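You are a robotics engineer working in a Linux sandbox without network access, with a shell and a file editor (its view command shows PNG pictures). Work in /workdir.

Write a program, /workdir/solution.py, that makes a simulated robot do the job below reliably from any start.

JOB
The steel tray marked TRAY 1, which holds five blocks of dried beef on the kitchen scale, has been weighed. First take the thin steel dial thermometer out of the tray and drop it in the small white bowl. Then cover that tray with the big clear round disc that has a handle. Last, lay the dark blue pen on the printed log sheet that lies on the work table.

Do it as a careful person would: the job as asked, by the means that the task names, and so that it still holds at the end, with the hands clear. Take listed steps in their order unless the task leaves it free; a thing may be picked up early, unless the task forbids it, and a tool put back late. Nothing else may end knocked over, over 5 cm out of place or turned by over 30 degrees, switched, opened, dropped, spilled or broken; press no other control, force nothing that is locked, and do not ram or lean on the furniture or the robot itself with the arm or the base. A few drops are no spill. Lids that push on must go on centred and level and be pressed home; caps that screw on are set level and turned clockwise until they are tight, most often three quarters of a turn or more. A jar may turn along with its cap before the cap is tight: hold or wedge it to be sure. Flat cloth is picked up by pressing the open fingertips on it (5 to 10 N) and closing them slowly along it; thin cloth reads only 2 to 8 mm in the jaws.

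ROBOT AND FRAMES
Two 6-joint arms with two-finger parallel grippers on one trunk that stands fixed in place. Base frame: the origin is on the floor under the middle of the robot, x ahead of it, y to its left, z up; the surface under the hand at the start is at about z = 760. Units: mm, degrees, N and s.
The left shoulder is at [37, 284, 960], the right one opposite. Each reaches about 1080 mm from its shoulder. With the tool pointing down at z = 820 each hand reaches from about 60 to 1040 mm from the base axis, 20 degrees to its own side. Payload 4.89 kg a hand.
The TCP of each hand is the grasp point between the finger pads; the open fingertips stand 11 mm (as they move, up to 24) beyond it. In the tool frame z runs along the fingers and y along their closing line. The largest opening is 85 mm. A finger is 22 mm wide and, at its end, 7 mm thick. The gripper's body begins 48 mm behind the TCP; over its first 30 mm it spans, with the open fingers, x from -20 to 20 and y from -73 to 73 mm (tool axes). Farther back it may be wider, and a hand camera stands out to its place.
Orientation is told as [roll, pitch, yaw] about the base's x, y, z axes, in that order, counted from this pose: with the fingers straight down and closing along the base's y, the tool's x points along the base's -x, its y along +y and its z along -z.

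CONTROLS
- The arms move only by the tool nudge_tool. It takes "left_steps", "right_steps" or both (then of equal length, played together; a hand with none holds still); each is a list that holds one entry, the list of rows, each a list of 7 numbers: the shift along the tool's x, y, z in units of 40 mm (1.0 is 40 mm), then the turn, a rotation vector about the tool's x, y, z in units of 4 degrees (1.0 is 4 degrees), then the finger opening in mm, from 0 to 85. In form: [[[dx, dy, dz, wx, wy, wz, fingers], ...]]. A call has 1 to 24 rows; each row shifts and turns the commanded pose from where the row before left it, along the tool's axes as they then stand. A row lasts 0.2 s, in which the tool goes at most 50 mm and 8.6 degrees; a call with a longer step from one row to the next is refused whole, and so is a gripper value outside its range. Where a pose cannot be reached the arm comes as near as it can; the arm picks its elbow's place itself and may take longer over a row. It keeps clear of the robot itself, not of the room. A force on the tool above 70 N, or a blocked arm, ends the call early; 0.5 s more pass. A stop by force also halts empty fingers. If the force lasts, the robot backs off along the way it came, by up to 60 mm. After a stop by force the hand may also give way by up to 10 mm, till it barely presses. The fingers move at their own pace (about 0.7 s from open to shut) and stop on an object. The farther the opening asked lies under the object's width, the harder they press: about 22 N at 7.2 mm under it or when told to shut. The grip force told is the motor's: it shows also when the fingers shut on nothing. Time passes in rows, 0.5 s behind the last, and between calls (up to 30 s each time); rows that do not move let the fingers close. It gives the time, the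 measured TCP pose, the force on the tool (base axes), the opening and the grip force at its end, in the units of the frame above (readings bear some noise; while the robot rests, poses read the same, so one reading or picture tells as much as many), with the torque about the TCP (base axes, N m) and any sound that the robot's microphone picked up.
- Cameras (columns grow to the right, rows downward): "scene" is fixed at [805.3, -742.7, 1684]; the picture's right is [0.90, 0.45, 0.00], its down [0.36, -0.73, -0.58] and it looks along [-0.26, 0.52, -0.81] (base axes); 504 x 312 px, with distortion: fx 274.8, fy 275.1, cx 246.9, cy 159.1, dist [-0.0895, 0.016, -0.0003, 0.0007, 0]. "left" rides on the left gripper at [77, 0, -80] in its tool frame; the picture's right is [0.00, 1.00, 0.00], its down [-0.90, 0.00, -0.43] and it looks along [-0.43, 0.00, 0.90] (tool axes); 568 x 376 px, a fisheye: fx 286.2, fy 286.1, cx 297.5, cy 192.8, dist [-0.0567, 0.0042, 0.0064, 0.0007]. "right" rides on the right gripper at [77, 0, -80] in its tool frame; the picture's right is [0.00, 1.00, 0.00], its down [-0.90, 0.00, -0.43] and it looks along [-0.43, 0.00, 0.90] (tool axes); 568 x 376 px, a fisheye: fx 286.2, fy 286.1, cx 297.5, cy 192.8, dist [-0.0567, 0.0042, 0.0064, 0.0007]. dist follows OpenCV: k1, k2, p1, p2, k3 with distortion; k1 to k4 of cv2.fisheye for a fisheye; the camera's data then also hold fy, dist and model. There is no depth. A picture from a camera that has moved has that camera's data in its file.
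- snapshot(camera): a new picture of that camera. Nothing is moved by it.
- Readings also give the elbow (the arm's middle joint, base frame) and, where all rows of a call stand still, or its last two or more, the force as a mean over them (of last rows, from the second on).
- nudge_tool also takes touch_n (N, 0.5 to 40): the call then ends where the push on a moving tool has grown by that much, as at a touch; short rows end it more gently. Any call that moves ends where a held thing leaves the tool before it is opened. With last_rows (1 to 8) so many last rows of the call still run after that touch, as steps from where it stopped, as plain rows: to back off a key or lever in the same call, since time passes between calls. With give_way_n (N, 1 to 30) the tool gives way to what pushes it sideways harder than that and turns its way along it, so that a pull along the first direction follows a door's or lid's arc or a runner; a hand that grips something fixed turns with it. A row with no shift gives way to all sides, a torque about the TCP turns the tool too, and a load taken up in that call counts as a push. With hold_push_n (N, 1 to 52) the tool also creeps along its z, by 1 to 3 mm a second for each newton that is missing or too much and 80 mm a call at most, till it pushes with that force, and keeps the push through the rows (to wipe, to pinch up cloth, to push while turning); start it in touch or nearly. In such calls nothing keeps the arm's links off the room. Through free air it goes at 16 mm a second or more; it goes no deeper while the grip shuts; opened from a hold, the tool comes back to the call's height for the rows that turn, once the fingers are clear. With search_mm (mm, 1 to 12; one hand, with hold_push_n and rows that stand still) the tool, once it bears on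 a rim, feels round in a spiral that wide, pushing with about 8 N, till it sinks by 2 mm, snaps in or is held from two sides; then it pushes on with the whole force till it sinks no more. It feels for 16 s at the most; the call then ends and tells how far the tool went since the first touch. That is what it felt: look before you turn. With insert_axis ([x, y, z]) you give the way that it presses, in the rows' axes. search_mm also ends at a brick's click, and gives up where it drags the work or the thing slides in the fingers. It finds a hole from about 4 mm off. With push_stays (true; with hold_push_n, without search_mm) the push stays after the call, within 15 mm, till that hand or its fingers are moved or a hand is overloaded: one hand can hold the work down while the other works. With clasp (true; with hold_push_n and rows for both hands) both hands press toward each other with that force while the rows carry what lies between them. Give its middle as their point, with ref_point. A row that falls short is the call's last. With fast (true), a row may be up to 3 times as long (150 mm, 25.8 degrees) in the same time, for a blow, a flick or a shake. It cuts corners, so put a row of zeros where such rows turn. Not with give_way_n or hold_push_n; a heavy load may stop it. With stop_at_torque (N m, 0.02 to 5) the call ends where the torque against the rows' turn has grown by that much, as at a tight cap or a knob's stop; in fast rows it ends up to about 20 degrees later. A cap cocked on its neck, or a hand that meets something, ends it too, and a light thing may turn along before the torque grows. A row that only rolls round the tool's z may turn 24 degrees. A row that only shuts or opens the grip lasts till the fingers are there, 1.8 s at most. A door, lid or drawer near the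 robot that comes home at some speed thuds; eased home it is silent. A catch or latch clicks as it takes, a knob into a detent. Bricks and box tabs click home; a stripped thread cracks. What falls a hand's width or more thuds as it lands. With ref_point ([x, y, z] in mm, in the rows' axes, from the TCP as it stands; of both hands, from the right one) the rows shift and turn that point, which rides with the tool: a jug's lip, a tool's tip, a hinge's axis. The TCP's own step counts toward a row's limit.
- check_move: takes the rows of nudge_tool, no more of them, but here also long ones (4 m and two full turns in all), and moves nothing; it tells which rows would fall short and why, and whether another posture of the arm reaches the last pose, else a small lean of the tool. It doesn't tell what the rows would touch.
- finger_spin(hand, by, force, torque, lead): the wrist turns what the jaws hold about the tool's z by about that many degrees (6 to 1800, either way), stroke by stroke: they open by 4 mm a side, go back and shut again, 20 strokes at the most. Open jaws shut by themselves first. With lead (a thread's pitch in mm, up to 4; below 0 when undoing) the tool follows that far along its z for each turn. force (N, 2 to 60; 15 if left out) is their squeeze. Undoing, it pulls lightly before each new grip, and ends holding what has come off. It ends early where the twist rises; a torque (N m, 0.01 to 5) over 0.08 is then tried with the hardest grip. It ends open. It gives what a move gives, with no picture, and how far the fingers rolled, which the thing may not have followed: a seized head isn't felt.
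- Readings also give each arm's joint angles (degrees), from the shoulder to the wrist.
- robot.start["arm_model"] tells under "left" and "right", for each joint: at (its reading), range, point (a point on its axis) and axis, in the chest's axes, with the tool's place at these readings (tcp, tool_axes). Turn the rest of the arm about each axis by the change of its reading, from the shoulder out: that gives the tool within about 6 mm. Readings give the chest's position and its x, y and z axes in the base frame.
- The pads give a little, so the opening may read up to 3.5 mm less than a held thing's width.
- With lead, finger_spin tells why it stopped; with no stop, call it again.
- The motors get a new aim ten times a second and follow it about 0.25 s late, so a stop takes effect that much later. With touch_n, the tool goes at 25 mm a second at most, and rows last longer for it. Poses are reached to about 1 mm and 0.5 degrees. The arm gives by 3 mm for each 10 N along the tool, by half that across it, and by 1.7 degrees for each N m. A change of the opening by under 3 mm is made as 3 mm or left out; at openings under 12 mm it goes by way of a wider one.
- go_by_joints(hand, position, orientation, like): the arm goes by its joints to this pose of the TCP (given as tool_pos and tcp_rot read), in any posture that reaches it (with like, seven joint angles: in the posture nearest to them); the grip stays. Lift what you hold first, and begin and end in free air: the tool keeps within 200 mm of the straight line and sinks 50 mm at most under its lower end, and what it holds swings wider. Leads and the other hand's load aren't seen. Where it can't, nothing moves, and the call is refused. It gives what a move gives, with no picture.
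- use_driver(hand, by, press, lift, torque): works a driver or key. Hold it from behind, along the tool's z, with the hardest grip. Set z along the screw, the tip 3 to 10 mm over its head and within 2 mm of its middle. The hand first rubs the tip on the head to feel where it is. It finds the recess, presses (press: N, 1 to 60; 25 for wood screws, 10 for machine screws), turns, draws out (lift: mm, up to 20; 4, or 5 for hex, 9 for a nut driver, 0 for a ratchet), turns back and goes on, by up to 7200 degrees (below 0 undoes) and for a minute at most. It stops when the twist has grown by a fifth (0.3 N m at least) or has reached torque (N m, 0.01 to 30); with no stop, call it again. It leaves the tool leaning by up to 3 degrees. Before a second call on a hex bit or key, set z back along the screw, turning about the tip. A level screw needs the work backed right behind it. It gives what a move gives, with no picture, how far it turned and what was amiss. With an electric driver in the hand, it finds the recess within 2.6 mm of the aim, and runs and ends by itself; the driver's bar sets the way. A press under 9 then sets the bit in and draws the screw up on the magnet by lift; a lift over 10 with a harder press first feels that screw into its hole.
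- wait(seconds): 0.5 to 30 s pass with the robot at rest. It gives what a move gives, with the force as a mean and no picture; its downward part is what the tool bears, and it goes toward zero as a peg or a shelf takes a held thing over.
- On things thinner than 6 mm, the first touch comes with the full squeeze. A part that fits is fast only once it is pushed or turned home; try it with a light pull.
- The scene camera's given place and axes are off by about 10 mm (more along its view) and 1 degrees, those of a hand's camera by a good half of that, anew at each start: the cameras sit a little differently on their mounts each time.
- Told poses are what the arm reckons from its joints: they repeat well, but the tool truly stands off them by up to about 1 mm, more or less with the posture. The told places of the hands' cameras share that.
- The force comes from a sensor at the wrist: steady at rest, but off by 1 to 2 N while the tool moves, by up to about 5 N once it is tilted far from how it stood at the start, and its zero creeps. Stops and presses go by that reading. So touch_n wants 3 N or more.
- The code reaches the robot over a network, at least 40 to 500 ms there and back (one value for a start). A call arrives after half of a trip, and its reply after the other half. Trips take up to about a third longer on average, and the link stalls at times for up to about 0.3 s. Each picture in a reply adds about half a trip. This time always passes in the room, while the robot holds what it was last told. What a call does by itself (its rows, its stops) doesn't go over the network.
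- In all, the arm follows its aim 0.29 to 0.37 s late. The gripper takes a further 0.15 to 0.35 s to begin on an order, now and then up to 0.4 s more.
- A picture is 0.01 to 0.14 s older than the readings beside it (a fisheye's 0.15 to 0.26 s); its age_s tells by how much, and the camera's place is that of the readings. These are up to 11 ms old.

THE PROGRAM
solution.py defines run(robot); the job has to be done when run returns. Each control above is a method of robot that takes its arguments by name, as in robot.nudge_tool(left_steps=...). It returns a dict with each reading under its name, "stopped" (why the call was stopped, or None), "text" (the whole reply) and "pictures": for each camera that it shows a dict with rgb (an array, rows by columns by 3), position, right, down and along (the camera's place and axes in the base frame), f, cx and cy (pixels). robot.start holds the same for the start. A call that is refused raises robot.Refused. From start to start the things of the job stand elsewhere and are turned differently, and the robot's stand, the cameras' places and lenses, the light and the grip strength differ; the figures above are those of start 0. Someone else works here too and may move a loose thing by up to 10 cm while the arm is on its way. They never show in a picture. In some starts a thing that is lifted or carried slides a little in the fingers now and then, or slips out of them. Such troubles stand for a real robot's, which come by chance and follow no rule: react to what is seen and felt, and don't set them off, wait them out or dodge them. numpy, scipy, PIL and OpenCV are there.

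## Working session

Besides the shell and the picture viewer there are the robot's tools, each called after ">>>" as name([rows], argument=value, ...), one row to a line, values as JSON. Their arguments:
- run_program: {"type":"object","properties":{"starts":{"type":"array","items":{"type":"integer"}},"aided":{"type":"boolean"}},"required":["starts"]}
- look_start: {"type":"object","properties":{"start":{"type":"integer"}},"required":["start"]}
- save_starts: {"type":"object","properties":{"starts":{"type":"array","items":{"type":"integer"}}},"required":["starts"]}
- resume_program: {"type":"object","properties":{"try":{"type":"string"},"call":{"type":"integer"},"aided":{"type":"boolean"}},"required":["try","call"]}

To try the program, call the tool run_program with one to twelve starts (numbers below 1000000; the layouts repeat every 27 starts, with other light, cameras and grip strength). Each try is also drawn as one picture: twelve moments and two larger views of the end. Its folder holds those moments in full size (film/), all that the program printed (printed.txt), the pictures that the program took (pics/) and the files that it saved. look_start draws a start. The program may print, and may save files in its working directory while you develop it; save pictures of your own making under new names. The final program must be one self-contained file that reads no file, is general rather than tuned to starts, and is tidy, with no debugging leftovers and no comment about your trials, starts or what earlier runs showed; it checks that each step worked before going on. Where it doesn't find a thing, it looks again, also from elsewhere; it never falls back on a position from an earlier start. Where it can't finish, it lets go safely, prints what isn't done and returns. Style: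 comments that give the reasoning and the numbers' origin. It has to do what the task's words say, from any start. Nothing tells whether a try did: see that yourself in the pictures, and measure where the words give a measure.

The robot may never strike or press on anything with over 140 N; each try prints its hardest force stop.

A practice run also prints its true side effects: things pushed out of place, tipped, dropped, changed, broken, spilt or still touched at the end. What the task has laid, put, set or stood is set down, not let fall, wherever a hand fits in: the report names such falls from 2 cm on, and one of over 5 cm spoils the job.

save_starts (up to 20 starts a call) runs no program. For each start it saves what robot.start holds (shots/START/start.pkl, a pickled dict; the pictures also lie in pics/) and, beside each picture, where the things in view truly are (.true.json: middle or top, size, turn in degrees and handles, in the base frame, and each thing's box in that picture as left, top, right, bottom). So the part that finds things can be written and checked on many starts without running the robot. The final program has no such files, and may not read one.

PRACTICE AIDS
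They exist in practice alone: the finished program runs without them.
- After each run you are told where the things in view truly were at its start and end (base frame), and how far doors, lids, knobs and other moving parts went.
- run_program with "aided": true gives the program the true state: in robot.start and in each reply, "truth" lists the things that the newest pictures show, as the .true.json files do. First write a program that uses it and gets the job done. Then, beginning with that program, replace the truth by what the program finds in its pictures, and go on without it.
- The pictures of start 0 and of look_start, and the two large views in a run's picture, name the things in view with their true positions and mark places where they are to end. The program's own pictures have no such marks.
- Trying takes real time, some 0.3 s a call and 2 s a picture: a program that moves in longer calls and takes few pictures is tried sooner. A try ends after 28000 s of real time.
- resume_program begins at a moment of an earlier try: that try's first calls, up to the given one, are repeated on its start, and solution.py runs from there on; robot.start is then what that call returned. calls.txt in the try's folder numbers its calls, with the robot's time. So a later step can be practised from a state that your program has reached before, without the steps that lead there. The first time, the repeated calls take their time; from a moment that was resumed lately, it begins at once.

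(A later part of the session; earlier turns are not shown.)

```bash
cd /workdir && cat src/a_head.py src/b_view.py
```

```text
"""Thermometer from the tray into the bowl, clear disc onto the tray, pen onto the log sheet.

The right hand moves the thermometer, the left hand the disc and the pen. Everything is found
with the hand cameras, by fitting the known outline of each thing to the pictures. Each step
looks closely before it grips, checks the grip after every move, looks at its result, and starts
over from what it then sees if the result is not right.

Units: mm, degrees, N. Places are in the base frame unless said otherwise. A thing's pose is
x, y, z, yaw, pitch, roll; a tool pose is a pair (place, axes as columns); a grip is a tool pose
in the frame of the thing that it holds.
"""
import itertools
from collections import namedtuple

import cv2
import numpy as np
from scipy.spatial.transform import Rotation

# Sizes of the things, and heights at which they rest, as measured on them.
TABLE_Z = 760.0
TRAY_HALF = (260.0, 102.0)    # half length and half width, over the rim
TRAY_FOOT_Z, TRAY_Z = 796.0, 817.0  # top of the scale, top of the tray's rim
SCALE_HALF, SCALE_SHIFT = (76.0, 106.0), 48.0  # the scale's keys stick out in front of the tray
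BOWL_R, BOWL_Z = 75.0, 828.0  # outer edge of the rim
DIAL_R, STEM_END = 14.5, 119.0  # thermometer: from the dial's middle to its edge, to the stem's point
DISC_R, DISC_T = 156.0, 6.0
BAR_Z, BAR_HALF = 30.5, 40.0  # disc's handle: axis of the bar over the underside, half its span
PEN_HALF, PEN_R = 78.0, 5.0
SHEET_HALF = (139.5, 108.0)   # US letter

UP = np.array([0.0, 0.0, 1.0])
DOWN = np.diag([-1.0, 1.0, -1.0])  # tool axes at roll = pitch = yaw = 0


class Unfinished(Exception):
    """The job cannot go on; the text says why."""


class Slipped(Exception):
    """What a hand carried has left its fingers."""


# ---------------------------------------------------------------- geometry

def heading(angle):
    """Level unit vector(s) at this angle from the base's x."""
    angle = np.radians(angle)
    return np.stack([np.cos(angle), np.sin(angle), np.zeros_like(angle)], -1)


def bearing(vector):
    return float(np.degrees(np.arctan2(vector[1], vector[0])))


def wrap(angle, period=360.0):
    return (angle + period / 2) % period - period / 2


def apart(a, b):
    """Level distance between two places."""
    return float(np.hypot(a[0] - b[0], a[1] - b[1]))


def turn(yaw, pitch=0.0, roll=0.0):
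    return Rotation.from_euler('ZYX', [yaw, pitch, roll], degrees=True).as_matrix()


def tipping(lean):
    """The turn that swings a downward direction towards the level vector `lean`, by its length."""
    return Rotation.from_rotvec(np.cross(lean, UP), degrees=True).as_matrix()


def yaw_and_lean(axes):
    """Splits tool axes so that they are tipping(lean) @ turn(yaw) @ DOWN."""
    lean = heading(bearing(axes[:, 2])) * np.degrees(np.arccos(np.clip(-axes[2, 2], -1, 1)))
    return bearing(-tipping(lean).T @ axes[:, 0]), lean


def pose_of(place, axes):
    return np.r_[place, Rotation.from_matrix(axes).as_euler('ZYX', degrees=True)]


def placed(points, pose):
    """A thing's own points in the base frame."""
    return np.asarray(points, float) @ turn(*pose[3:]).T + pose[:3]


def own(points, pose):
    """Base-frame points in a thing's own frame."""
    return (np.asarray(points, float) - pose[:3]) @ turn(*pose[3:])


def tool_for(pose, grip):
    """Where the tool is when the thing that it holds has this pose."""
    return placed(grip[0], pose), turn(*pose[3:]) @ grip[1]


def grip_on(pose, tool):
    return own(tool[0], pose), turn(*pose[3:]).T @ tool[1]


def held_pose(tool, grip):
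    axes = tool[1] @ grip[1].T
    return pose_of(tool[0] - axes @ grip[0], axes)


def shifted(tool, shift):
    return tool[0] + shift, tool[1]


def backed(tool, distance):
    """The tool drawn back along its fingers."""
    return shifted(tool, -distance * tool[1][:, 2])


def outside(points, pose, half, corner=0.0):
    """Level distance of points from a rectangle with rounded corners; below 0 inside it."""
    over = np.abs(own(points, pose)[..., :2]) - half + corner
    return np.linalg.norm(np.maximum(over, 0), axis=-1) + np.minimum(over.max(-1), 0) - corner


def box_corners(*ranges):
    return np.array(list(itertools.product(*ranges)), float)


def tip_reach(opening):
    """How far the fingertips stand beyond the TCP: they swing on 57.5 mm links, from 11 mm when
    open to 24 mm when shut."""
    return np.sqrt(57.5 ** 2 - (opening / 2 - 5.7) ** 2) - 33.0
# ---------------------------------------------------------------- pictures

class View:
    """A hand camera's picture as a few cue images, with the camera's pose.

    The cues are logarithms, so that differences within one picture do not depend on exposure
    or colour cast. Table and beef are brown, whereas all the things sought are grey, white or
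    blue: `grey` (blue over green and red) sets them off even in shadow.
    """

    def __init__(self, picture, tool, mount, opening):
        self.place = tool[0] + tool[1] @ mount[0]
        self.axes = tool[1] @ mount[1]
        self.focus = np.array([picture['f'], picture['fy']], np.float32)
        self.middle = np.array([picture['cx'], picture['cy']], np.float32)
        self.dist = [float(k) for k in picture['dist']]
        # The offset of 10 grey levels keeps the grain of dark parts from counting as colour.
        red, green, blue = np.moveaxis(np.asarray(picture['rgb'], np.float32) + 10, -1, 0)
        light = np.log((red + green + blue) / 3)
        grey = np.log(blue / (0.3 * red + 0.7 * green))
        self.cues = {'light': light, 'grey': grey, 'white': grey + 0.5 * light, 'dark': grey - light}
        hidden = self.hidden_pixels(light.shape, tool, opening)
        self.cues = {name: np.where(hidden, np.float32('nan'), cue) for name, cue in self.cues.items()}

    def hidden_pixels(self, shape, tool, opening):
        """The hand's own fingers, and the corners outside the lens's circle."""
        rows, cols = np.indices(shape)
        mask = (np.hypot(cols - self.middle[0], rows - self.middle[1]) > 284).astype(np.uint8)
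        if opening is not None:
            tip, half = tip_reach(opening), opening / 2
            parts = [box_corners((-20, 20), np.linspace(-78, 78, 9), (-90, tip - 42))]
            for side in (-1, 1):
                parts.append(box_corners((-11, 11), (side * (half - 1), side * (half + 8)), (tip - 45, tip - 1)))
                parts.append(box_corners((-8, 8), (side * half, side * (half + 14)), (tip - 45, tip - 10)))
            for part in parts:
                outline = cv2.convexHull(self.project(tool[0] + part @ tool[1].T).round().astype(np.int32))
                cv2.fillConvexPoly(mask, outline, 1)
        return mask > 0

    def project(self, points):
        """Pixels of base-frame points, by OpenCV's fisheye model."""
        seen = (points.astype(np.float32) - self.place.astype(np.float32)) @ self.axes.astype(np.float32)
        off = np.hypot(seen[..., 0], seen[..., 1]) + 1e-6
        angle = np.minimum(np.arctan2(off, seen[..., 2]), 1.4)  # beyond the lens's circle anyway
        square, (k1, k2, k3, k4) = angle * angle, self.dist
        bent = angle * (1 + square * (k1 + square * (k2 + square * (k3 + square * k4))))
        return seen[..., :2] * (bent / off)[..., None] * self.focus + self.middle

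    def sample(self, cue, points):
        """The cue at a 2-D array of points; NaN where the camera cannot see."""
        return cv2.remap(self.cues[cue], self.project(points), None, cv2.INTER_LINEAR,
                         borderMode=cv2.BORDER_CONSTANT, borderValue=np.nan)


# An outline tells what a thing looks like, as a list of marks (cue, step, probes). A probe is a
# row of the thing's own points: at the first there is more of the cue than at each of the others,
# by `step` where it shows clearly. The helpers below lay out rows at the given offsets.

def line(start, end, count, across, offsets):
    return np.linspace(start, end, count)[:, None] + np.outer(offsets, across)


def ring(radii, angles, z=0.0):
    return heading(np.asarray(angles, float))[:, None] * np.array(radii)[:, None] + z * UP


def rectangle(half, spacing, offsets):
    """Probes round a rectangle, with offsets outward, leaving out its rounded corners."""
    x, y = half
    return np.concatenate([side for s in (-1, 1) for side in (
        line((12 - x, s * y, 0), (x - 12, s * y, 0), int(2 * x / spacing), (0, s, 0), offsets),
        line((s * x, 12 - y, 0), (s * x, y - 12, 0), int(2 * y / spacing), (s, 0, 0), offsets))])


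def rod(start, end, count, offsets, z=0.0):
    """Probes along the thing's x, with offsets along its y."""
    return line((start, 0, z), (end, 0, z), count, (0, 1, 0), offsets)


def end(x, outward, offsets):
    """Probes over a rod's end, with offsets outward."""
    return line((x, -1, 0), (x, 1, 0), 3, (outward, 0, 0), offsets)


def votes(view, outline, poses):
    """For each mark, pose and probe, from 1 (as expected) to -1 (the reverse); NaN if out of sight."""
    turns = Rotation.from_euler('ZYX', poses[:, 3:], degrees=True).inv().as_matrix().astype(np.float32)
    for cue, step, probes in outline:
        points = probes.reshape(-1, 3).astype(np.float32) @ turns + poses[:, None, :3].astype(np.float32)
        values = view.sample(cue, points).reshape(len(poses), *probes.shape[:2])
        yield np.tanh((values[..., 0] - values[..., 1:].max(-1)) / step)


def support(views, outline, poses):
    """Mean vote for each pose, every mark weighing the same. What is out of sight votes 0."""
    poses = np.atleast_2d(poses)
    return np.concatenate([
        np.mean([np.nan_to_num(mark).mean(1) for view in views for mark in votes(view, outline, poses[i:i + 2000])], 0)
        for i in range(0, len(poses), 2000)])


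def grid(x, y, z, yaw=(0,), pitch=(0,), roll=(0,)):
    """All poses made of these values."""
    return np.stack(np.meshgrid(x, y, z, yaw, pitch, roll, indexing='ij'), -1).reshape(-1, 6).astype(float)


def around(value, span, step):
    return value + np.arange(-int(span / step), int(span / step) + 1) * step


def lattice(middle, radius, z, along, across, yaws=(0,), pitch=0.0):
    """Poses within a circle. A long thing needs fine steps only across its length."""
    poses = grid(around(0, radius, along), around(0, radius, across), [z], yaws, [pitch])
    poses = poses[np.hypot(poses[:, 0], poses[:, 1]) <= radius]
    poses[:, :2] = (poses[:, :1] * heading(poses[:, 3]) + poses[:, 1:2] * heading(poses[:, 3] + 90))[:, :2] + middle[:2]
    return poses


def refine(score, pose, steps, halvings=3):
    """Climb to the best pose nearby, halving the steps at each top. A step of 0 fixes that part."""
    moves = grid(*[(0, -step, step) if step else (0,) for step in steps])
    for _ in range(halvings + 1):
        for _ in range(12):
            best = int(np.argmax(score(pose + moves)))
            pose = pose + moves[best]
            if best == 0:
                break
        moves = moves / 2
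    return pose


def leaders(poses, scores, count):
    """The best poses that differ from each other by 8 mm or 8 degrees."""
    order, best = np.argsort(-scores)[:3000], []
    while len(order) and len(best) < count:
        best.append(poses[order[0]])
        gaps = poses[order] - best[-1]
        order = order[(np.abs(gaps[:, :3]).max(1) > 8) | (np.abs(wrap(gaps[:, 3:])).max(1) > 8)]
    return best


def agreement(views, outline, pose):
    """Like support, but over what is in sight, as long as that is half of a mark or more."""
    marks = [np.concatenate(mark, 1) for mark in zip(*(votes(view, outline, pose[None]) for view in views))]
    return float(np.mean([np.nansum(mark) / max(np.isfinite(mark).sum(), mark.size / 2) for mark in marks]))


def fit(views, rough, fine, poses, steps, count=16):
    """The pose with the most support, and its agreement: the leaders by the rough outline, which
    forgives the lattice's steps, are refined by the fine one."""
    def score(tried):
        return support(views, fine, tried)

    tops = np.array([refine(score, pose, steps) for pose in leaders(poses, support(views, rough, poses), count)])
    best = tops[np.argmax(score(tops))]
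    return best, agreement(views, fine, best)


def finger_outline(opening):
    """The light side strips of both pads and their dark inner faces, in the tool frame."""
    tip, half, probes = tip_reach(opening) - 2.5, opening / 2, []  # the pads' ends are chamfered
    for s in (-1, 1):
        face, inner, outer, base = s * half, s * (half + 1.5), s * (half + 7), tip - 34
        probes += [line((11, inner, tip - 2), (11, inner, base + 2), 12, (0, -s, 0), (-0.7, 0.7)),
                   line((11, outer, tip - 14), (11, outer, base + 2), 8, (0, s, 0), (-0.7, 0.7)),
                   line((11, inner + s, base), (11, outer - s, base), 6, (0, 0, -1), (-1, 1)),
                   line((8, face, tip), (-8, face, tip), 8, (0, s, -0.5), (-0.8, 0.8)),
                   line((-11, face, tip - 3), (-11, face, base + 3), 10, (0, s, 0), (-0.8, 0.8)),
                   line((11, face, tip), (11, inner + s, tip), 5, (0, 0, -1), (-1, 1))]
    return [('light', 0.4, np.concatenate(probes))]


def true_mount(shots, mount):
    """The camera's real place and axes in the tool frame, from its pictures of its own fingers.

    The told mount is off by up to 15 mm along the view. Fitting the fingers corrects it best
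    just where it matters, at the fingertips. `shots` are pictures with their finger openings.
    """
    tool = np.zeros(3), np.eye(3)
    seen = [([View(picture, tool, mount, None)], finger_outline(opening)) for picture, opening in shots]

    def score(poses):
        # The fingers fix the turn only weakly, so the told one, good to about 0.6 degrees, weighs in.
        return np.mean([support(*shot, poses) for shot in seen], 0) - 0.02 * (poses[:, 3:] ** 2).sum(1)

    shifts = grid(around(0, 12, 1.0), around(0, 12, 1.0), around(0, 26, 2.0))
    shifts[:, :3] = shifts[:, :3] @ mount[1].T
    pose = refine(score, shifts[np.argmax(score(shifts))], (0.5, 0.5, 0.5, 0.3, 0.3, 0.3))
    back = turn(*pose[3:]).T
    return (back @ (mount[0] - pose[:3]), back @ mount[1]), float(score(pose[None])[0])
```

```bash
cd /workdir && cat src/c_find.py
```

```text
# ---------------------------------------------------------------- finding the things
# Each finder searches a circle and gives the best pose with its agreement, from about 0 (nothing
# there) to 1. Offsets come from the things' widths; the rough ones also span the lattice's steps.
# `possible` tells which poses make sense among the things already known.

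def find_tray(views, middle, radius):
    """The steel rim, 6 mm wide: greyer than the table outside it and the beef inside it.
    The tray's x runs along it and its y away from the robot."""
    rough = [('grey', 0.25, rectangle(TRAY_HALF, 45, (-5, beside))) for beside in (14, -50)]
    fine = [('grey', 0.25, rectangle(TRAY_HALF, 12, (-3, 4))), ('light', 0.4, rectangle(TRAY_HALF, 12, (-3, -10)))]
    return fit(views, rough, fine, lattice(middle, radius, TRAY_Z, 10, 6, range(-180, 0, 3)), (3, 3, 0, 1, 0, 0))


def find_bowl(views, middle, radius):
    """A white round of the rim's size. The mixing bowl is larger, the lids are smaller."""
    angles = np.arange(0, 360, 7.5)
    rough = [('white', 0.3, ring((BOWL_R - 8, BOWL_R + 14), angles[::2]))]
    fine = [('white', 0.3, ring((BOWL_R - 2.5, BOWL_R + 2.5), angles)),
            ('white', 0.3, ring((BOWL_R - 15, BOWL_R + 25), angles[::3]))]
    return fit(views, rough, fine, lattice(middle, radius, BOWL_Z, 6, 6), (2, 2, 0, 0, 0, 0))


def find_sheet(views, middle, radius):
    """A white rectangle of the sheet's size, with its axes as the tray's, which hides part of it."""
    rough = [('white', 0.3, rectangle(SHEET_HALF, 30, (-12, 12)))]
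    fine = [('white', 0.3, rectangle(SHEET_HALF, 10, (-3, 3)))]
    return fit(views, rough, fine, lattice(middle, radius, TABLE_Z, 12, 12, range(-180, 0, 5)), (4, 4, 0, 2, 0, 0))


def find_pen(views, middle, radius, possible):
    """The pen's x runs from its steel point over a black grip (-59 to -24) to the blue barrel.
    The marker, whose barrel is white, and dark cracks lack that change from black to blue."""
    rough = [('dark', 0.4, rod(-50, 68, 6, (0, -12, 12))), ('grey', 0.3, rod(-10, 55, 3, (0, -12, 12)))]
    fine = [('dark', 0.5, np.concatenate([rod(-56, 60, 14, (s * 2.5, s * 8)) for s in (-1, 1)])),
            ('dark', 0.5, rod(-56, 74, 14, (0, -11, 11))),
            ('dark', 0.5, np.concatenate([end(-59, -1, (-4, 6)), end(PEN_HALF, 1, (-4, 5))])),
            ('grey', 0.15, line((-50, 0, 0), (-30, 0, 0), 4, (1, 0, 0), (60, 0)))]
    poses = lattice(middle, radius, TABLE_Z + PEN_R, 15, 5, range(0, 360, 4))
    return fit(views, rough, fine, poses[possible(poses)], (3, 3, 0, 2, 0, 0))


def find_thermometer(views, middle, radius, possible):
    """The thermometer's x runs from the middle of the dial along the stem, which is 3 mm thick.

    It is sought level on the tray's rim, and on the table, where the dial props it up by 6 degrees.
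    A second view from another side tells the true height and slope, should it lie otherwise.
    """
    ends = np.array([[(90, 0, 0), (150, 0, 0)], [(0, 0, 0), (-2, 24, 0)], [(0, 0, 0), (-2, -24, 0)]])
    rough = [('grey', 0.15, rod(20, 105, 7, (0, -7, 7))),
             ('grey', 0.15, line((0, -8, 0), (0, 8, 0), 2, (1, 0, 0), (0, -16))),
             ('grey', 0.15, ends)]
    fine = [('grey', 0.25, rod(16, 60, 12, (0, -4, 4))),
            ('grey', 0.25, rod(64, 110, 12, (0, -4, 4))),
            ('grey', 0.25, np.concatenate([line((0, -9, 0), (0, 9, 0), 6, (1, 0, 0), (-1, x)) for x in (-6, -14)])),
            ('grey', 0.25, np.concatenate([rod(-1, 1, 2, (s * (DIAL_R - 4), s * (DIAL_R + 4))) for s in (-1, 1)])),
            ('grey', 0.2, line((STEM_END, 0, 0), (STEM_END + 6, 0, 0), 4, (1, 0, 0), (-12, 3)))]
    found = []
    for z, slope in ((TRAY_Z + 2, 0), (TABLE_Z + DIAL_R, 6)):
        poses = lattice(middle, radius, z, 5, 2.5, range(0, 360, 3), slope)
        pose, _ = fit(views[:1], rough, fine, poses[possible(poses)], (1.5, 1.5, 0, 1, 0, 0))
        pose, seen = fit(views, fine, fine, pose[None], (1, 1, 0, 0.5, 0, 0))
        found.append((pose, seen))
        if len(views) > 1:
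            pose, seen = fit(views, fine, fine, along_rays(views[0], pose), (1, 1, 1, 0.5, 1, 0), count=3)
            found.append((pose, seen - 0.08))  # two more free numbers always fit a little better
    return max(found, key=lambda result: result[1])


def along_rays(view, pose):
    """All poses of the thermometer that look like this one from that camera."""
    rays = placed([(0, 0, 0), (100, 0, 0)], pose) - view.place
    heights = box_corners(np.arange(TABLE_Z, BOWL_Z + 15, 2), np.arange(TABLE_Z, BOWL_Z + 25, 3))
    dial, stem = (view.place + rays * ((heights - view.place[2]) / rays[:, 2])[..., None]).transpose(1, 0, 2)
    x, y, z = (stem - dial).T
    return np.column_stack([dial, np.degrees([np.arctan2(y, x), -np.arctan2(z, np.hypot(x, y)), 0 * x]).T])


def dark_patch(view, bowl):
    """How much darker than its surroundings the darkest patch in the bowl is. The empty bowl is
    shaded smoothly, so closing over 35 mm leaves it as it is, but fills in a dial and its shadow."""
    x, y = np.meshgrid(around(0, BOWL_R, 1), around(0, BOWL_R, 1))
    light = view.sample('light', bowl[:3] + np.stack([x, y, 0 * x], -1))
    inside = (np.hypot(x, y) < BOWL_R - 7) & np.isfinite(light)
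    weight = cv2.GaussianBlur(inside.astype(np.float32), (0, 0), 2.5)
    light = cv2.GaussianBlur(np.where(inside, light, 0), (0, 0), 2.5) / np.maximum(weight, 1e-3)
    patch = cv2.getStructuringElement(cv2.MORPH_ELLIPSE, (35, 35))
    closed = cv2.morphologyEx(np.where(inside, light, 0), cv2.MORPH_CLOSE, patch)
    return float(np.where(inside, closed - light, 0).max())


# The disc's x runs along the bar of its handle, from the bar's middle. Of the disc itself only the
# dark seal round its edge shows, and four white clips (14 by 22 mm) at 45 degrees to the handle.
SEAL = [('dark', 0.25, ring((DISC_R - 2, DISC_R - 10, DISC_R + 6), range(0, 360, 5), DISC_T / 2 - BAR_Z))]
CLIP = np.array([[(146, y), (135, y)] for y in (-7, -3, 3, 7)]
                + [[(x, 8 * s), (x, 14 * s)] for x in (143, 147) for s in (-1, 1)])
CLIPS = [('white', 0.3, np.concatenate([np.insert(CLIP * 1.0, 2, DISC_T + 1 - BAR_Z, -1) @ turn(angle).T
                                        for angle in (45, 135, 225, 315)]))]
HANDLE = [('white', 0.15, rod(6 - BAR_HALF, BAR_HALF - 6, 12, (0, -8, 8)))]


def find_disc(views, middle, radius, possible):
    """First the seal, flat on the table or the tray, or else with one edge on the table and the
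    other propped up; then the turn at which clips and handle fit."""
    rough = [(cue, step, probes[::2]) for cue, step, probes in SEAL]
    poses = np.concatenate([lattice(middle, radius, z + BAR_Z, 3, 3) for z in (TABLE_Z, TRAY_Z)])
    pose, seen = fit(views, rough, SEAL, poses[possible(poses)], (1.5, 1.5, 0, 0, 0, 0))
    if seen < 0.45:
        poses = np.concatenate([lattice(middle, min(radius, 160), TABLE_Z + BAR_Z + DISC_R * np.sin(np.radians(tilt)),
                                        4, 4, range(0, 360, 24), tilt) for tilt in (5, 10, 15, 20, 26)])
        poses = np.array(leaders(poses, support(views[:1], rough, poses) * possible(poses), 40))
        tilted, better = fit(views, rough, SEAL, poses, (2, 2, 2, 0, 1.5, 1.5), count=8)
        if better > seen + 0.15:  # three more free numbers always fit a little better
            pose = tilted
    spun = np.array([pose_of(pose[:3], turn(*pose[3:]) @ turn(angle)) for angle in range(0, 180, 2)])
    return fit(views, CLIPS + HANDLE, 2 * SEAL + CLIPS + HANDLE, spun, (1, 1, 0, 1, 0, 0), count=4)


def find_held_disc(view, pose):
    """The disc in the fingers, where it can slide along the bar or down, and swing. Little of the
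    seal is in sight from so near, so `pose` stands unless another one fits clearly better."""
    outline = 2 * SEAL + CLIPS
    slides = grid(around(0, 20, 4), [0], around(-6, 8, 4), [0], around(0, 18, 3), around(0, 15, 3))
    slides[:, :3] = slides[:, :3] @ turn(pose[3]).T
    slid, seen = fit([view], outline, outline, pose + slides, (1, 1, 1, 0, 1, 1), count=3)
    pose, still = fit([view], outline, outline, pose + grid(*[(-2, 0, 2)] * 3), (0, 0, 0, 1, 0, 0), count=1)
    return (slid, seen) if seen > still + 0.25 else (pose, still)
```

```bash
cd /workdir && cat src/d_hand.py
```

```text
# ---------------------------------------------------------------- the hands

def hand_points(opening):
    """Points on the outside of gripper, camera and wrist, in the tool frame. Above the pads they
    include 5 mm to spare, since the links' shape is known only roughly."""
    tip, half = tip_reach(opening), opening / 2
    # Sections from the fingertips back: distance behind them, half sizes along x and y.
    back, x, y = np.array([(0, 11, half + 7), (10, 11, half + 12), (38, 16, half + 25), (51, 22, half + 37),
                           (62, 25, half + 43), (88, 25, 72), (105, 45, 72), (145, 50, 55), (310, 50, 55)]).T
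    behind = np.arange(0, 310, 5.0)
    sizes = np.column_stack([np.interp(behind, back, x), np.interp(behind, back, y), tip - behind])
    square = box_corners(np.linspace(-1, 1, 5), np.linspace(-1, 1, 5), [1])
    camera = box_corners(np.linspace(50, 105, 5), np.linspace(-30, 30, 5), np.linspace(-115, -60, 8))
    return np.concatenate([(sizes[:, None] * square[np.abs(square[:, :2]).max(1) == 1]).reshape(-1, 3), camera])


class Hand:
    """One arm with its gripper and camera."""

    def __init__(self, robot, side):
        self.robot, self.side, self.reading = robot, side, robot.start
        self.shoulder = np.add(robot.start['chest position'], robot.start['arm_model'][side]['point'][0])
        self.opening = 85.0    # what the fingers were last told
        self.taken_at = None   # tool pose at which the thing now held was gripped
        picture, (place, axes) = robot.start['pictures'][side], self.tool
        told = np.column_stack([picture['right'], picture['down'], picture['along']])
        self.mount = (picture['position'] - place) @ axes, Rotation.from_matrix(axes.T @ told).as_matrix()
        self.shots = [(picture, self.width)]  # gathered until the mount has been corrected

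    @property
    def tool(self):
        roll, pitch, yaw = self.reading[self.side + '_tcp_rot']
        return np.array(self.reading[self.side + '_tool_pos'], float), turn(yaw, pitch, roll) @ DOWN

    @property
    def width(self):
        return float(self.reading[self.side + '_grip_width'])

    def outward(self, place):
        """The heading in which the arm reaches out to that place."""
        return bearing(place[:3] - self.shoulder)

    def reaches(self, tool):
        """Whether the elbow stays bent by 24 degrees or more and the wrist well within its roll.

        From the arm's model: the wrist lies 242 mm behind the TCP and 134 mm inward of the plane of
        the two long links (817 mm together), which end another 100 mm from it.
        """
        wrist = backed(tool, 242)[0] - self.shoulder
        inward = np.degrees(np.arcsin(134 / max(np.hypot(*wrist[:2]), 200)))
        plane = bearing(wrist) + (inward if self.side == 'left' else -inward)
        normal = heading(plane + 90)
        link = np.cross(normal, tool[1][:, 2])
        joint = wrist - normal * (wrist @ normal) + 100 * link / np.linalg.norm(link)
        return np.linalg.norm(joint) < 799 and abs(wrap(yaw_and_lean(tool[1])[0] - plane)) < 155

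    def path(self, tool, step):
        """Tool poses from here to there, `step` mm and 7 degrees apart at most. The hand rolls by
        way of its outward heading, never the other way round through the wrist's stop."""
        ends = []
        for place, axes in (self.tool, tool):
            yaw, lean = yaw_and_lean(axes)
            ends.append(np.r_[place, lean, self.outward(place) + wrap(yaw - self.outward(place))])
        change = ends[1] - ends[0]
        count = max(np.linalg.norm(change[:3]) / step, (np.linalg.norm(change[3:6]) + abs(change[6])) / 7)
        return [(state[:3], tipping(state[3:6]) @ turn(state[6]) @ DOWN)
                for state in np.linspace(*ends, int(count) + 2)]

    def move(self, tool=None, opening=None, step=40.0, touch=None):
        """Goes straight to that tool pose, `step` mm in each 0.2 s; tells whether it got there.
        With `touch` it stops at that force; the stop comes 0.3 s late, so keep `step` small."""
        tool = tool or self.tool
        self.opening = self.opening if opening is None else float(opening)
        rows = [[*((there - here) @ axes / 40), *(Rotation.from_matrix(axes.T @ then).as_rotvec(degrees=True) / 4)]
                for (here, axes), (there, then) in itertools.pairwise(self.path(tool, step))]
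        # A still row at the end lets the arm settle before a picture, which is up to 0.26 s old.
        rows = [[*map(float, row), self.opening] for row in rows + [np.zeros(6)]]
        guard = {'touch_n': touch} if touch else {}
        for first in range(0, len(rows), 24):
            self.reading = self.robot.nudge_tool(**{self.side + '_steps': [rows[first:first + 24]]}, **guard)
            if self.reading['stopped']:
                return False
        return np.linalg.norm(self.tool[0] - tool[0]) < 5

    def carry(self, tool, step=25.0, touch=None):
        """Moves with a thing in the fingers. The thinnest one, the stem, reads about 3 mm."""
        arrived = self.move(tool, step=step, touch=touch)
        if self.width < 1.5:
            self.taken_at = None
            raise Slipped
        return arrived

    def release(self, opening):
        """Opens the fingers and draws them back off the thing."""
        self.taken_at = None
        self.move(opening=opening)
        self.move(backed(self.tool, 50), step=12)
        self.rise()

    def rise(self):
        """Straight up until the fingertips are above all that the job's things can reach."""
        height = self.tool[0][2]
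        if height < 900:
            self.move(shifted(self.tool, (905 - height) * UP), step=25)

    def look(self):
        picture = self.robot.snapshot(camera=self.side)['pictures'][self.side]
        if self.shots and self.width > 80:
            # Two backgrounds tell the fingers' edges from the room's. A good fit scores over 0.8.
            self.shots.append((picture, self.width))
            mount, score = true_mount(self.shots[-2:], self.mount)
            if score > 0.55:
                self.mount, self.shots = mount, []
        return View(picture, self.tool, self.mount, self.width)

    def look_at(self, target, yaw, distance, forward=0.0):
        """A view with the fingers pointing at the target, tipped `forward` towards their yaw, and
        outward as far as needed to reach it and, high up, to stay well in front of the dryer."""
        outward = self.outward(target)
        yaw = outward + wrap(yaw - outward, 180)
        for lean in range(0, 45, 4):
            axes = tipping(lean * heading(outward) + forward * heading(yaw)) @ turn(yaw) @ DOWN
            tool = backed((target[:3], axes), distance)
            if self.reaches(tool) and (tool[0][0] < 760 or tool[0][2] < 1000):
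                break
        if self.taken_at:
            self.carry(tool)
        else:
            self.move(tool, opening=85)
        return self.look()


def rod_grip(spot, flip, lean, floor, opening):
    """A grip across a rod that lies along x, at x = spot, with the fingers leaning by that level
    vector. It goes as deep as the corners of the fingertips stay above `floor`, but leaves the rod
    5 mm beyond the TCP at least. Also gives how far the pads then reach past the rod's axis."""
    axes = tipping(lean * (0, 1, 0)) @ tipping(lean * (1, 0, 0)) @ turn(flip) @ DOWN
    corners = np.concatenate([box_corners((-11, 11), (-w / 2 - 7, w / 2 + 7), [tip_reach(w)]) for w in (opening, 8)])
    short = max(5.0, (floor - (corners @ axes[2]).min()) / -axes[2, 2])
    bite = (tip_reach(8) - short) * np.cos(np.radians(lean[0])) + 11 * np.sin(np.radians(abs(lean[0])))
    return backed((np.array([spot, 0.0, 0.0]), axes), short), bite


# The grip makers give (cost, grip); the cheapest grip that has room and is in reach is used.
# `outward` is the arm's heading in the thing's own frame.

def thermometer_grips(pose, outward):
    """The stem lies too low over the beef for the fingers, so they pinch the upper half of the
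    dial by its faces, ending 4.5 mm above the stem. Only on the table is the stem a way out."""
    for flip, roll in itertools.product((-90, 90), range(-36, 37, 12)):
        axes = turn(0, 0, roll) @ turn(flip) @ DOWN
        yield abs(roll) + abs(wrap(flip - outward)) / 20, backed((np.zeros(3), axes), tip_reach(7) + 4.5)
    for spot, flip, lean in itertools.product((30, 55, 80), (0, 180), (0, -20, 20, -40, 40)):
        height = placed((spot, 0, 0), pose)[2] - TABLE_Z
        grip, bite = rod_grip(spot, flip, np.array([lean, 0.0, 0.0]), max(2 - height, -8), 20)
        if bite > 3:
            yield 40 + spot / 5 + abs(lean) + abs(wrap(flip - outward)) / 20, grip


def disc_grips(pose, outward):
    """Deep on the middle of the bar, 3 mm over the disc. The tray is at the end of the arm's
    reach, so the fingers lean outward by 12 degrees or more."""
    for flip, lean in itertools.product((0, 180), (12, 18, 24, 30, 36)):
        grip, _ = rod_grip(0, flip, lean * heading(outward), DISC_T + 3 - BAR_Z, 34)
        yield lean + abs(wrap(flip - outward)) / 5, grip


def pen_grips(pose, outward):
    """Upright on its middle, 1.5 mm over the table; where the disc overhangs it, leaning and
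    nearer to an end."""
    for spot, flip, along, across in itertools.product((0, -20, 20, -40, 40, -52, 60), (0, 180),
                                                       (0, -15, 15, -30, 30, -45, 45, -55, 55), (0, -6, 6)):
        grip, bite = rod_grip(spot, flip, np.array([along, across, 0.0]), 1.5 - PEN_R, 24)
        if bite > 1.5:
            yield abs(spot) / 2 + abs(along) + 6 * abs(across) + abs(wrap(flip - outward)) / 20, grip
```

```bash
cd /workdir && cat src/e_job.py; cat dev/wrap.py; cat dev/build.sh
```

```text
# ---------------------------------------------------------------- the job

# A thing to pick up. Its agreement is about 0.9 (disc: 0.7) where it truly is; over `hint` a place
# is worth a close look, over `sure` it is believed. Close looks are taken from `distance`, with the
# hand turned by `across` to the thing and tipped by each of `leans`. `widths` bound a good grip.
Thing = namedtuple('Thing', 'name find hint sure distance across leans grips opening widths overviews')
THERMOMETER = Thing('thermometer', find_thermometer, 0.5, 0.68, 110, 90, (0, 25), thermometer_grips, 24, (2, 10),
                    [(850, -130, 0), (800, -280, 30), (720, -180, -20), (820, 60, 30)])
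DISC = Thing('disc', find_disc, 0.35, 0.45, 150, 0, (0, 20), disc_grips, 34, (5, 11),
             [(450, -220, -45), (560, -330, -20), (380, -120, -90), (660, -50, -30), (830, 80, 0)])
PEN = Thing('pen', find_pen, 0.7, 0.8, 130, 0, (0,), pen_grips, 24, (6, 15),
            [(600, 170, 0), (560, 20, -60), (680, 330, 0), (560, 330, 50), (650, -130, -30)])

# Overviews are given by the spot on the table that the hand points at from 340 mm, and its yaw.
# One shows about 400 by 1000 mm; the later ones of a list are for when the first shows nothing.
TRAY_OVERVIEWS = [(835, 80, 0), (835, 200, -20), (760, -20, -20), (700, 120, 0)]
BOWL_OVERVIEWS = [(790, -330, 0), (640, -320, 0), (890, -380, -30), (700, -150, 30)]
SHEET_OVERVIEWS = [(700, 320, 0), (620, 200, 0), (780, 400, 30)]

# Out of the other arm's way, and high above the things at the table's ends.
PARKED = {'left': (np.array([600.0, 300.0, 1050.0]), DOWN), 'right': (np.array([560.0, -600.0, 1100.0]), DOWN)}


class Job:
    def __init__(self, robot):
        self.left, self.right = Hand(robot, 'left'), Hand(robot, 'right')
        self.tray = self.bowl = self.sheet = self.cover = None  # poses; `cover` is the disc on the tray
        self.last_place = {}  # by name: where a thing was last seen or let go of

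    # ------------------------------------------------------------ looking

    def survey(self, hand, name, find, enough, overviews, radius=300):
        for x, y, yaw in overviews:
            spot = np.array([x, y, TABLE_Z])
            pose, seen = find([hand.look_at(spot, yaw, 340)], spot, radius)
            if seen > enough:
                return pose
        raise Unfinished(f'the {name} was not found')

    def survey_tray(self):
        # The tray agrees by about 0.7; stretches of other edges by 0.3 at most.
        self.tray = self.survey(self.left, 'tray', find_tray, 0.45, TRAY_OVERVIEWS, 200)

    def survey_bowl(self):
        first = [] if self.bowl is None else [(*self.bowl[:2], 0)]
        self.bowl = self.survey(self.right, 'bowl', find_bowl, 0.65, first + BOWL_OVERVIEWS)

    def possible(self, thing):
        """Where the thing can be, and the hand can safely go to look."""
        def test(poses):
            before_counter = own(poses[:, :3], self.tray)[:, 1] < TRAY_HALF[1] + 10
            from_rim = outside(poses[:, :3], self.tray, TRAY_HALF)
            if thing is PEN:
                return before_counter & (from_rim > -20)
            if thing is DISC:
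                return before_counter & ((poses[:, 2] > TABLE_Z + BAR_Z) | (from_rim > 0))
            # The rim is a thin steel line too; beyond the bowl stand tall jars.
            on_rim = [np.abs(outside(poses[:, :3] + x * heading(poses[:, 3]), self.tray, TRAY_HALF) + 3) < 10
                      for x in (35, 95)]
            return before_counter & ~(on_rim[0] & on_rim[1]) & (poses[:, 1] > min(self.bowl[1], -350) - 30)
        return test

    def look_closely(self, hand, thing, pose):
        """The thing's pose as seen from straight over it, or None. The search reaches 130 mm, a
        little more than someone may have moved it, and the hand follows until it is over it."""
        for _ in range(4):
            views = [hand.look_at(pose, pose[3] + thing.across, thing.distance, lean) for lean in thing.leans[::-1]]
            found, seen = thing.find(views[::-1], pose, 130, self.possible(thing))
            if seen < thing.hint:
                break
            if apart(found, pose) < 25 and abs(wrap(found[3] - pose[3], 180)) < 20:
                return found if seen > thing.sure else None
            pose = found
        return None

    def locate(self, hand, thing):
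        last = self.last_place.get(thing.name)
        for x, y, yaw in ([] if last is None else [(*last[:2], hand.outward(last))]) + 2 * thing.overviews:
            spot = np.array([x, y, TABLE_Z])
            radius = 170 if thing is THERMOMETER else 320  # the stem shows only near the middle
            pose, seen = thing.find([hand.look_at(spot, yaw, 340)], spot, radius, self.possible(thing))
            pose = self.look_closely(hand, thing, pose) if seen > thing.hint else None
            if pose is not None:
                return pose
        raise Unfinished(f'the {thing.name} was not found')

    # ------------------------------------------------------------ gripping

    def room(self, tools, opening):
        """The least distance between the hand at these poses and the things that stand about."""
        shape = hand_points(opening)
        points = np.concatenate([place + shape @ axes.T for place, axes in tools])
        scale = np.r_[placed((0, -SCALE_SHIFT, 0), self.tray), self.tray[3:]]
        solids = [(self.tray, TRAY_HALF, 10, TRAY_FOOT_Z, TRAY_Z), (scale, SCALE_HALF, 55, TABLE_Z, TRAY_FOOT_Z),
                  (self.bowl, (BOWL_R, BOWL_R), BOWL_R, TABLE_Z, BOWL_Z)]
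        if self.cover is not None:
            solids.append((self.cover, (DISC_R, DISC_R), DISC_R, TRAY_Z, TRAY_Z + DISC_T + 1))
        gaps = [np.where(points[:, 2] > TABLE_Z + 0.5, np.inf, 0)]  # the fingertips may come near the table
        for pose, half, corner, foot, top in solids:
            over = np.maximum(points[:, 2] - top, foot - points[:, 2])
            gaps.append(np.hypot(np.maximum(outside(points, pose, half, corner), 0), np.maximum(over, 0)))
        return float(np.min(gaps))

    def way_in(self, tool):
        """Poses on the way to a grip: straight down, then 60 mm along the fingers."""
        return ([backed(tool, back) for back in range(0, 60, 15)]
                + [shifted(backed(tool, 60), up * UP) for up in range(0, 100, 25)])

    def choose_grip(self, hand, thing, pose):
        grips = sorted(thing.grips(pose, hand.outward(pose) - pose[3]), key=lambda option: option[0])
        for _, grip in grips:
            way = self.way_in(tool_for(pose, grip))
            if all(map(hand.reaches, way)) and self.room(way, thing.opening) > 3:
                return grip
        raise Unfinished(f'the {thing.name} lies where the hand cannot grip it')

    def pick(self, hand, thing):
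        """Shuts the fingers on the thing and gives the grip. It may be moved while the hand comes
        down; then the fingers touch something early or shut on nothing, and it is sought again."""
        pose = None
        for _ in range(6):
            pose = self.locate(hand, thing) if pose is None else pose
            self.last_place[thing.name] = pose[:3]
            tool = tool_for(pose, self.choose_grip(hand, thing, pose))
            above = backed(tool, 60)
            hand.move(shifted(above, max(880 - above[0][2], 0) * UP), thing.opening)
            # 4 N is above the sensor's noise in motion, and less than tips the tray (7 N at its end).
            if (hand.move(above, step=20) and hand.move(backed(tool, 22), step=5, touch=4)
                    and hand.move(tool, step=2.5, touch=4)):
                hand.move(opening=0)
                grip = grip_on(pose, hand.tool)
                if thing.widths[0] < hand.width < thing.widths[1] and (thing is not DISC or self.on_middle(hand, pose)):
                    hand.taken_at = hand.tool
                    return grip
            print(f'The {thing.name} was not gripped well; looking again.')
            hand.release(thing.opening)
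            pose = self.look_closely(hand, thing, pose)
        raise Unfinished(f'the {thing.name} could not be gripped')

    @staticmethod
    def on_middle(hand, disc):
        """Whether the disc is still where it was gripped for: held off its middle it would tip."""
        found, seen = find_held_disc(hand.look(), disc)
        return seen > 0.15 and apart(found, disc) < 12

    def draw_out(self, hand, points):
        """If these points of the held thing lie under the tray or the disc, pulls it out level."""
        under = outside(points, self.tray, TRAY_HALF) < 8
        if self.cover is not None:
            under |= np.hypot(*(points - self.cover[:3]).T[:2]) < DISC_R + 8
        if (under & (points[:, 2] < TRAY_FOOT_Z)).any():
            x, y, _ = own(hand.tool[0], self.tray)
            away = heading(self.tray[3] + bearing((x - np.clip(x, -160, 160), y)))
            hand.carry(shifted(hand.tool, 5 * UP))
            hand.carry(shifted(hand.tool, 110 * away), step=12)

    # ------------------------------------------------------------ the thermometer

    def over_bowl(self, grip):
        """The tool pose for letting go. The thermometer (122 mm) just fits across the bowl: with the
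        dial 58 mm off the middle at the rim's height and the stem sloping down by 15 degrees, both
        ends are 2 to 5 mm from the wall, and the fingers stay above the rim. The hand keeps to the
        robot's side, away from jars and counter; for a far bowl it swings round and leans outward."""
        outward = self.right.outward(self.bowl)
        upright = -bearing((-grip[1][2, 2], grip[1][1, 2]))  # undoes the grip's roll about the stem
        for swing, roll in ((0, 0), (-25, 12), (-45, 20), (-55, 30), (25, -12), (45, -20), (70, -30)):
            dial = self.bowl[:3] - 58 * heading(outward + swing) - 2 * UP
            tool = tool_for(np.r_[dial, outward + swing, 15, upright + roll], grip)
            if self.right.reaches(tool) and self.right.reaches(shifted(tool, 48 * UP)):
                return tool
        raise Unfinished('the bowl is out of reach')

    def bowl_shift(self):
        """Looks at the bowl past the held thermometer; gives how far it is from where it was taken to be."""
        before = self.bowl
        found, seen = find_bowl([self.right.look()], before, 130)
        if seen > 0.6:
            self.bowl = found
            return apart(found, before)
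        self.right.carry(shifted(self.right.tool, 60 * UP))
        self.survey_bowl()
        return np.inf

    def move_thermometer(self):
        hand = self.right
        grip = self.pick(hand, THERMOMETER)
        pose = held_pose(hand.tool, grip)
        self.draw_out(hand, placed([(x, 0, 0) for x in range(0, 121, 20)], pose))
        # The lower edge of the dial, and the stem, pass 12 mm or more over the bowl's rim.
        lowest = placed([(0, 0, -DIAL_R), (STEM_END, 0, 0)], held_pose(hand.tool, grip))[:, 2].min()
        hand.carry(shifted(hand.tool, (BOWL_Z + 12 - lowest) * UP), step=10)
        for _ in range(5):
            hand.carry(shifted(self.over_bowl(grip), 48 * UP))
            if self.bowl_shift() > 12:
                continue
            tool = self.over_bowl(grip)
            hand.carry(shifted(tool, 25 * UP), step=8)
            hand.carry(tool, step=3, touch=3)
            if self.bowl_shift() < 6:
                hand.release(14)
                return
            hand.carry(shifted(hand.tool, max(tool[0][2] + 48 - hand.tool[0][2], 0) * UP), step=10)
        raise Unfinished('the bowl does not stay in one place')

    def thermometer_in_bowl(self):
        """Looks into the bowl from two sides. The dial darkens a patch by 0.3 to 0.9; shading in
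        the empty bowl by 0.12 at most."""
        for yaw in (0, 70):
            view = self.right.look_at(self.bowl, self.right.outward(self.bowl) + yaw, 130)
            found, seen = find_bowl([view], self.bowl, 130)
            if seen < 0.6:
                self.survey_bowl()
                continue
            self.bowl = found
            if dark_patch(view, found) > 0.2:
                return True
        return False

    # ------------------------------------------------------------ the disc

    def over_tray(self, grip, yaw, short, height):
        """The tool pose that holds the disc level, so far short of the tray's middle and above its
        rim, turned as little from that yaw as the arm's reach allows."""
        middle = placed((0, -short, BAR_Z + height), self.tray)
        for extra in sorted(range(-90, 91, 10), key=abs):
            tool = tool_for(np.r_[middle, yaw + extra, 0, 0], grip)
            if self.left.reaches(tool):
                return tool
        raise Unfinished('the tray is out of reach')

    def level_disc(self, grip):
        """Looks how the disc hangs; if it has slid or is tilted, puts it level at the height
        meant for it. Gives the grip as it now is."""
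        hand = self.left
        meant = held_pose(hand.tool, grip)
        found, seen = find_held_disc(hand.look(), meant)
        found = found if seen > 0.3 else meant
        grip = grip_on(found, hand.tool)
        if meant[2] - found[2] > 4 or np.abs(found[4:]).max() > 3:
            hand.carry(tool_for(np.r_[found[:2], meant[2], found[3], 0, 0], grip), step=8)
        return grip

    def move_disc(self):
        hand = self.left
        self.cover = None
        grip = self.pick(hand, DISC)
        disc = held_pose(hand.tool, grip)
        # Turning the disc with the arm keeps the fingers leaning outward.
        yaw = disc[3] + hand.outward(self.tray) - hand.outward(disc)
        # 38 mm over the rim leaves room for a slide in the fingers. The thermometer may stick out
        # of the bowl up to 40 mm above that rim, so where the way passes it the disc goes higher.
        way = np.linspace(disc[:3], self.tray[:3], 20)
        height = 55 if min(apart(place, self.bowl) for place in way) < DISC_R + 100 else 38
        lift = max(TRAY_Z + height + BAR_Z - disc[2], 30)
        hand.carry(shifted(hand.tool, 15 * UP), step=5)
        hand.carry(shifted(hand.tool, (lift - 15) * UP), step=15)
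        # The counter juts out to the disc's far edge from 41 mm above the rim up, so the disc stops
        # 30 mm short, goes the rest lower down, and ends 2 mm short.
        for short, above, step in ((30, height, 25), (2, 14, 8)):
            grip = self.level_disc(grip)
            hand.carry(self.over_tray(grip, yaw, short, above), step)
        # The disc weighs 5.5 N, so at 4 N less it rests on the rim. It should within 14 mm.
        if hand.carry(self.over_tray(grip, yaw, 2, -12), step=1.5, touch=4):
            raise Unfinished('the disc met no tray where it was seen')
        hand.release(DISC.opening)

    def disc_on_tray(self):
        """Whether the disc lies flat on the rim, within 15 mm of the tray's middle."""
        for yaw in (0, -35):
            view = self.left.look_at(self.tray, yaw, 260)
            tray, seen = find_tray([view], self.tray, 130)
            self.tray = tray if seen > 0.45 else self.tray
            disc, seen = find_disc([view], self.tray, 130, self.possible(DISC))
            if seen > DISC.sure:
                self.last_place[DISC.name] = disc[:3]
                if apart(disc, self.tray) < 15 and abs(disc[2] - BAR_Z - TRAY_Z) < 5:
                    self.cover = disc
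                    return True
        return False

    # ------------------------------------------------------------ the pen

    def on_sheet(self, grip):
        """The tool pose that lays the pen along the sheet, as near its middle as the hand has room
        beside the tray."""
        now = held_pose(self.left.tool, grip)[3]
        yaws = sorted(self.sheet[3] + np.array([0, 180]), key=lambda yaw: abs(wrap(yaw - now)))
        for across, along, yaw in itertools.product(range(0, 91, 10), (0, -20, 20), yaws):
            tool = tool_for(np.r_[placed((along, -across, PEN_R), self.sheet), yaw, 0, 0], grip)
            way = self.way_in(tool) + [shifted(tool, 20 * UP)]
            if all(map(self.left.reaches, way)) and self.room(way, PEN.opening) > 10:
                return tool
        raise Unfinished('the hand has no room over the sheet')

    def move_pen(self):
        hand = self.left
        if self.sheet is None:
            self.survey_sheet()
        grip = self.pick(hand, PEN)
        self.draw_out(hand, placed([(x, 0, 0) for x in (-PEN_HALF, 0, PEN_HALF)], held_pose(hand.tool, grip)))
        tool = self.on_sheet(grip)
        # The pen travels 18 mm over the table, round the scale and the disc: 270 mm in front of
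        # the tray's middle line both it and the hand pass them whichever way they are turned.
        hand.carry((np.r_[hand.tool[0][:2], tool[0][2] + 18], hand.tool[1]), step=8)
        above = shifted(tool, 18 * UP)
        if apart(hand.tool[0], tool[0]) > 120:
            for stop in (hand.tool, above):
                too_near = max(own(stop[0], self.tray)[1] + 270, 0)
                hand.carry(shifted(stop, -too_near * heading(self.tray[3] + 90)))
        hand.carry(above)
        # It ends 1 mm above where it was taken up, so that it does not press on the loose sheet.
        hand.carry(shifted(tool, UP), step=2, touch=3)
        hand.release(PEN.opening)

    def survey_sheet(self):
        # The sheet agrees by about 0.7, with the tray over it; other white things by 0.45 at most.
        first = [] if self.sheet is None else [(self.sheet[0] - 60, self.sheet[1], 0)]
        self.sheet = self.survey(self.left, 'log sheet', find_sheet, 0.55, first + SHEET_OVERVIEWS)

    def pen_on_sheet(self):
        """Whether both ends of the pen lie 10 mm or more inside the sheet's edges."""
        self.survey_sheet()
        pen, seen = find_pen([self.left.look()], self.sheet, 200, self.possible(PEN))
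        ends = placed([(-PEN_HALF, 0, 0), (PEN_HALF, 0, 0)], pen)
        return seen > PEN.sure and outside(ends, self.sheet, SHEET_HALF).max() < -10

    # ------------------------------------------------------------ all of it

    def until(self, done, move, hand, thing):
        """Makes a move until a look shows that it has worked, then parks the hand."""
        for _ in range(5):
            try:
                move()
                self.last_place[thing.name] = hand.tool[0]
            except Slipped:
                print(f'The {thing.name} slipped out of the fingers.')
                self.last_place[thing.name] = hand.tool[0]
                hand.rise()
            if done():
                hand.move(PARKED[hand.side])
                return
            print(f'The {thing.name} is not in its place; trying again.')
        raise Unfinished(f'the {thing.name} does not stay in its place')

    def drop_thermometer_in_bowl(self):
        self.survey_tray()
        self.left.move(PARKED['left'])
        self.survey_bowl()
        self.until(self.thermometer_in_bowl, self.move_thermometer, self.right, THERMOMETER)

    def cover_tray(self):
        self.until(self.disc_on_tray, self.move_disc, self.left, DISC)

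    def lay_pen_on_sheet(self):
        self.until(self.pen_on_sheet, self.move_pen, self.left, PEN)

    def give_up(self):
        """Sets down what a hand still holds where it was taken up, and lifts both hands clear."""
        for hand in (self.left, self.right):
            if hand.taken_at:
                height = max(hand.tool[0][2] - hand.taken_at[0][2], 15)
                hand.move(shifted(hand.taken_at, height * UP), step=25)
                hand.move(hand.taken_at, step=2.5, touch=4)
                hand.release(hand.width + 20)
            hand.rise()


def run(robot):
    job = Job(robot)
    steps = [('thermometer into the bowl', job.drop_thermometer_in_bowl),
             ('disc onto the tray', job.cover_tray),
             ('pen onto the log sheet', job.lay_pen_on_sheet)]
    try:
        while steps:
            steps[0][1]()
            print(f'Done: {steps.pop(0)[0]}.')
    except (Unfinished, robot.Refused) as reason:
        print(f'Stopped, because {reason}. Not done: {", ".join(name for name, _ in steps)}.')
        job.give_up()


# ================= development wrapper (not part of the final program)
import pickle as _pickle, time as _time, traceback as _tb
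_run = run
_LOG = []; _TXT = []; _TRUTH = {}
_NAMES = {'find_tray': 'steel tray', 'find_bowl': 'small bowl', 'find_sheet': 'batch log sheet', 'find_pen': 'ballpoint pen',
          'find_thermometer': 'dial thermometer', 'find_disc': 'clear baffle disc', 'find_held_disc': 'clear baffle disc'}
def _say(*a): _TXT.append(' '.join(str(x) for x in a))
def _wrapf(name):
    f = globals()[name]
    def g(*a, **k):
        t = _time.time(); p, s = f(*a, **k); T = _TRUTH.get(_NAMES[name]); x = ''
        if T:
            c = placed({'find_thermometer': (58, 0, 0), 'find_disc': (0, 0, -13), 'find_held_disc': (0, 0, -13), 'find_tray': (0, 0, -11), 'find_bowl': (0, 0, -34)}.get(name, (0, 0, 0)), p)
            x = 'err %s true yaw %s tilt %s' % ((c - T['centre']).round(0), T.get('yaw'), T.get('tilt'))
        _LOG[-1].setdefault('found', []).append((name, p, s)); _LOG[-1]['tag'] = _LOG[-1]['tag'] or name[5:]
        _say('  #%d' % (len(_LOG) - 1), name, p.round(0), 'seen %.2f' % s, x, '%.1fs' % (_time.time() - t)); return p, s
    globals()[name] = g
for _n in _NAMES: _wrapf(_n)
THERMOMETER = THERMOMETER._replace(find=find_thermometer); DISC = DISC._replace(find=find_disc); PEN = PEN._replace(find=find_pen)
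_dp = dark_patch
def dark_patch(*a):
    r = _dp(*a); _say('  dark_patch %.2f' % r); return r
_tm = true_mount
def true_mount(*a):
    r = _tm(*a); _say('  mount %.2f' % r[1], (r[0][0] - a[1][0]).round(1)); return r
_print = print
def print(*a): _say('>>', *a); _print(*a)
_move = Hand.move
def _m(self, tool=None, opening=None, step=40.0, touch=None):
    r = _move(self, tool, opening, step, touch); R = self.reading; y, l = yaw_and_lean(self.tool[1])
    _say('%5.1f' % R['time'], self.side[0], self.tool[0].round(0), 'yaw %.0f lean %.0f' % (y, np.linalg.norm(l)), 'w', R[self.side + '_grip_width'], 'F', np.round(R[self.side + '_contact_force'], 0),
         'el %.0f' % R[self.side + '_joint angles'][3], '' if r else 'NOT THERE %s %s' % ((tool or self.tool)[0].round(0), (R['stopped'] or '')[:90]))
    return r
Hand.move = _m
class _Proxy:
    def __init__(s, r):
        s.r = r; s.start = r.start; s.Refused = r.Refused; s.st = r.start; s.n = 0; s.note(r.start)
        for c in ('left', 'right'): s.keep(c, r.start, 'start')
    def note(s, r):
        for t in r.get('truth') or []:
            o = _TRUTH.get(t['name'])
            if o and t['name'] in ('steel tray', 'small bowl', 'batch log sheet', 'kitchen scale') and np.linalg.norm(np.subtract(o['centre'], t['centre'])) > 1.5: _say('  MOVED', t['name'], o['centre'], t['centre'])
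            _TRUTH[t['name']] = t
    def keep(s, c, r, tag):
        _LOG.append(dict(tag=tag, cam=c, pic=r['pictures'][c], truth=dict(_TRUTH), st={k: v for k, v in s.st.items() if k not in ('pictures', 'truth', 'arm_model')}))
    def nudge_tool(s, **k):
        s.n += 1; k = _HOOK(s, k) or k
        r = s.r.nudge_tool(**k); s.st = r; s.note(r); return r
    def snapshot(s, camera):
        r = s.r.snapshot(camera=camera); s.note(r); s.keep(camera, r, ''); return r
def _HOOK(s, k): return None
def run(robot):
    np.set_printoptions(suppress=True, linewidth=200)
    try: _run(_Proxy(robot))
    except Exception: _say(_tb.format_exc()); _print(_tb.format_exc()[-600:])
    finally:
        _pickle.dump(_LOG, open('log.pkl', 'wb')); open('trace.txt', 'w').write('\n'.join(_TXT) + '\n')
#!/bin/bash
cd /workdir; cat src/*.py > solution.py
for f in "$@"; do cat dev/$f.py >> solution.py; done
python -c "import solution" && wc -l solution.py
```

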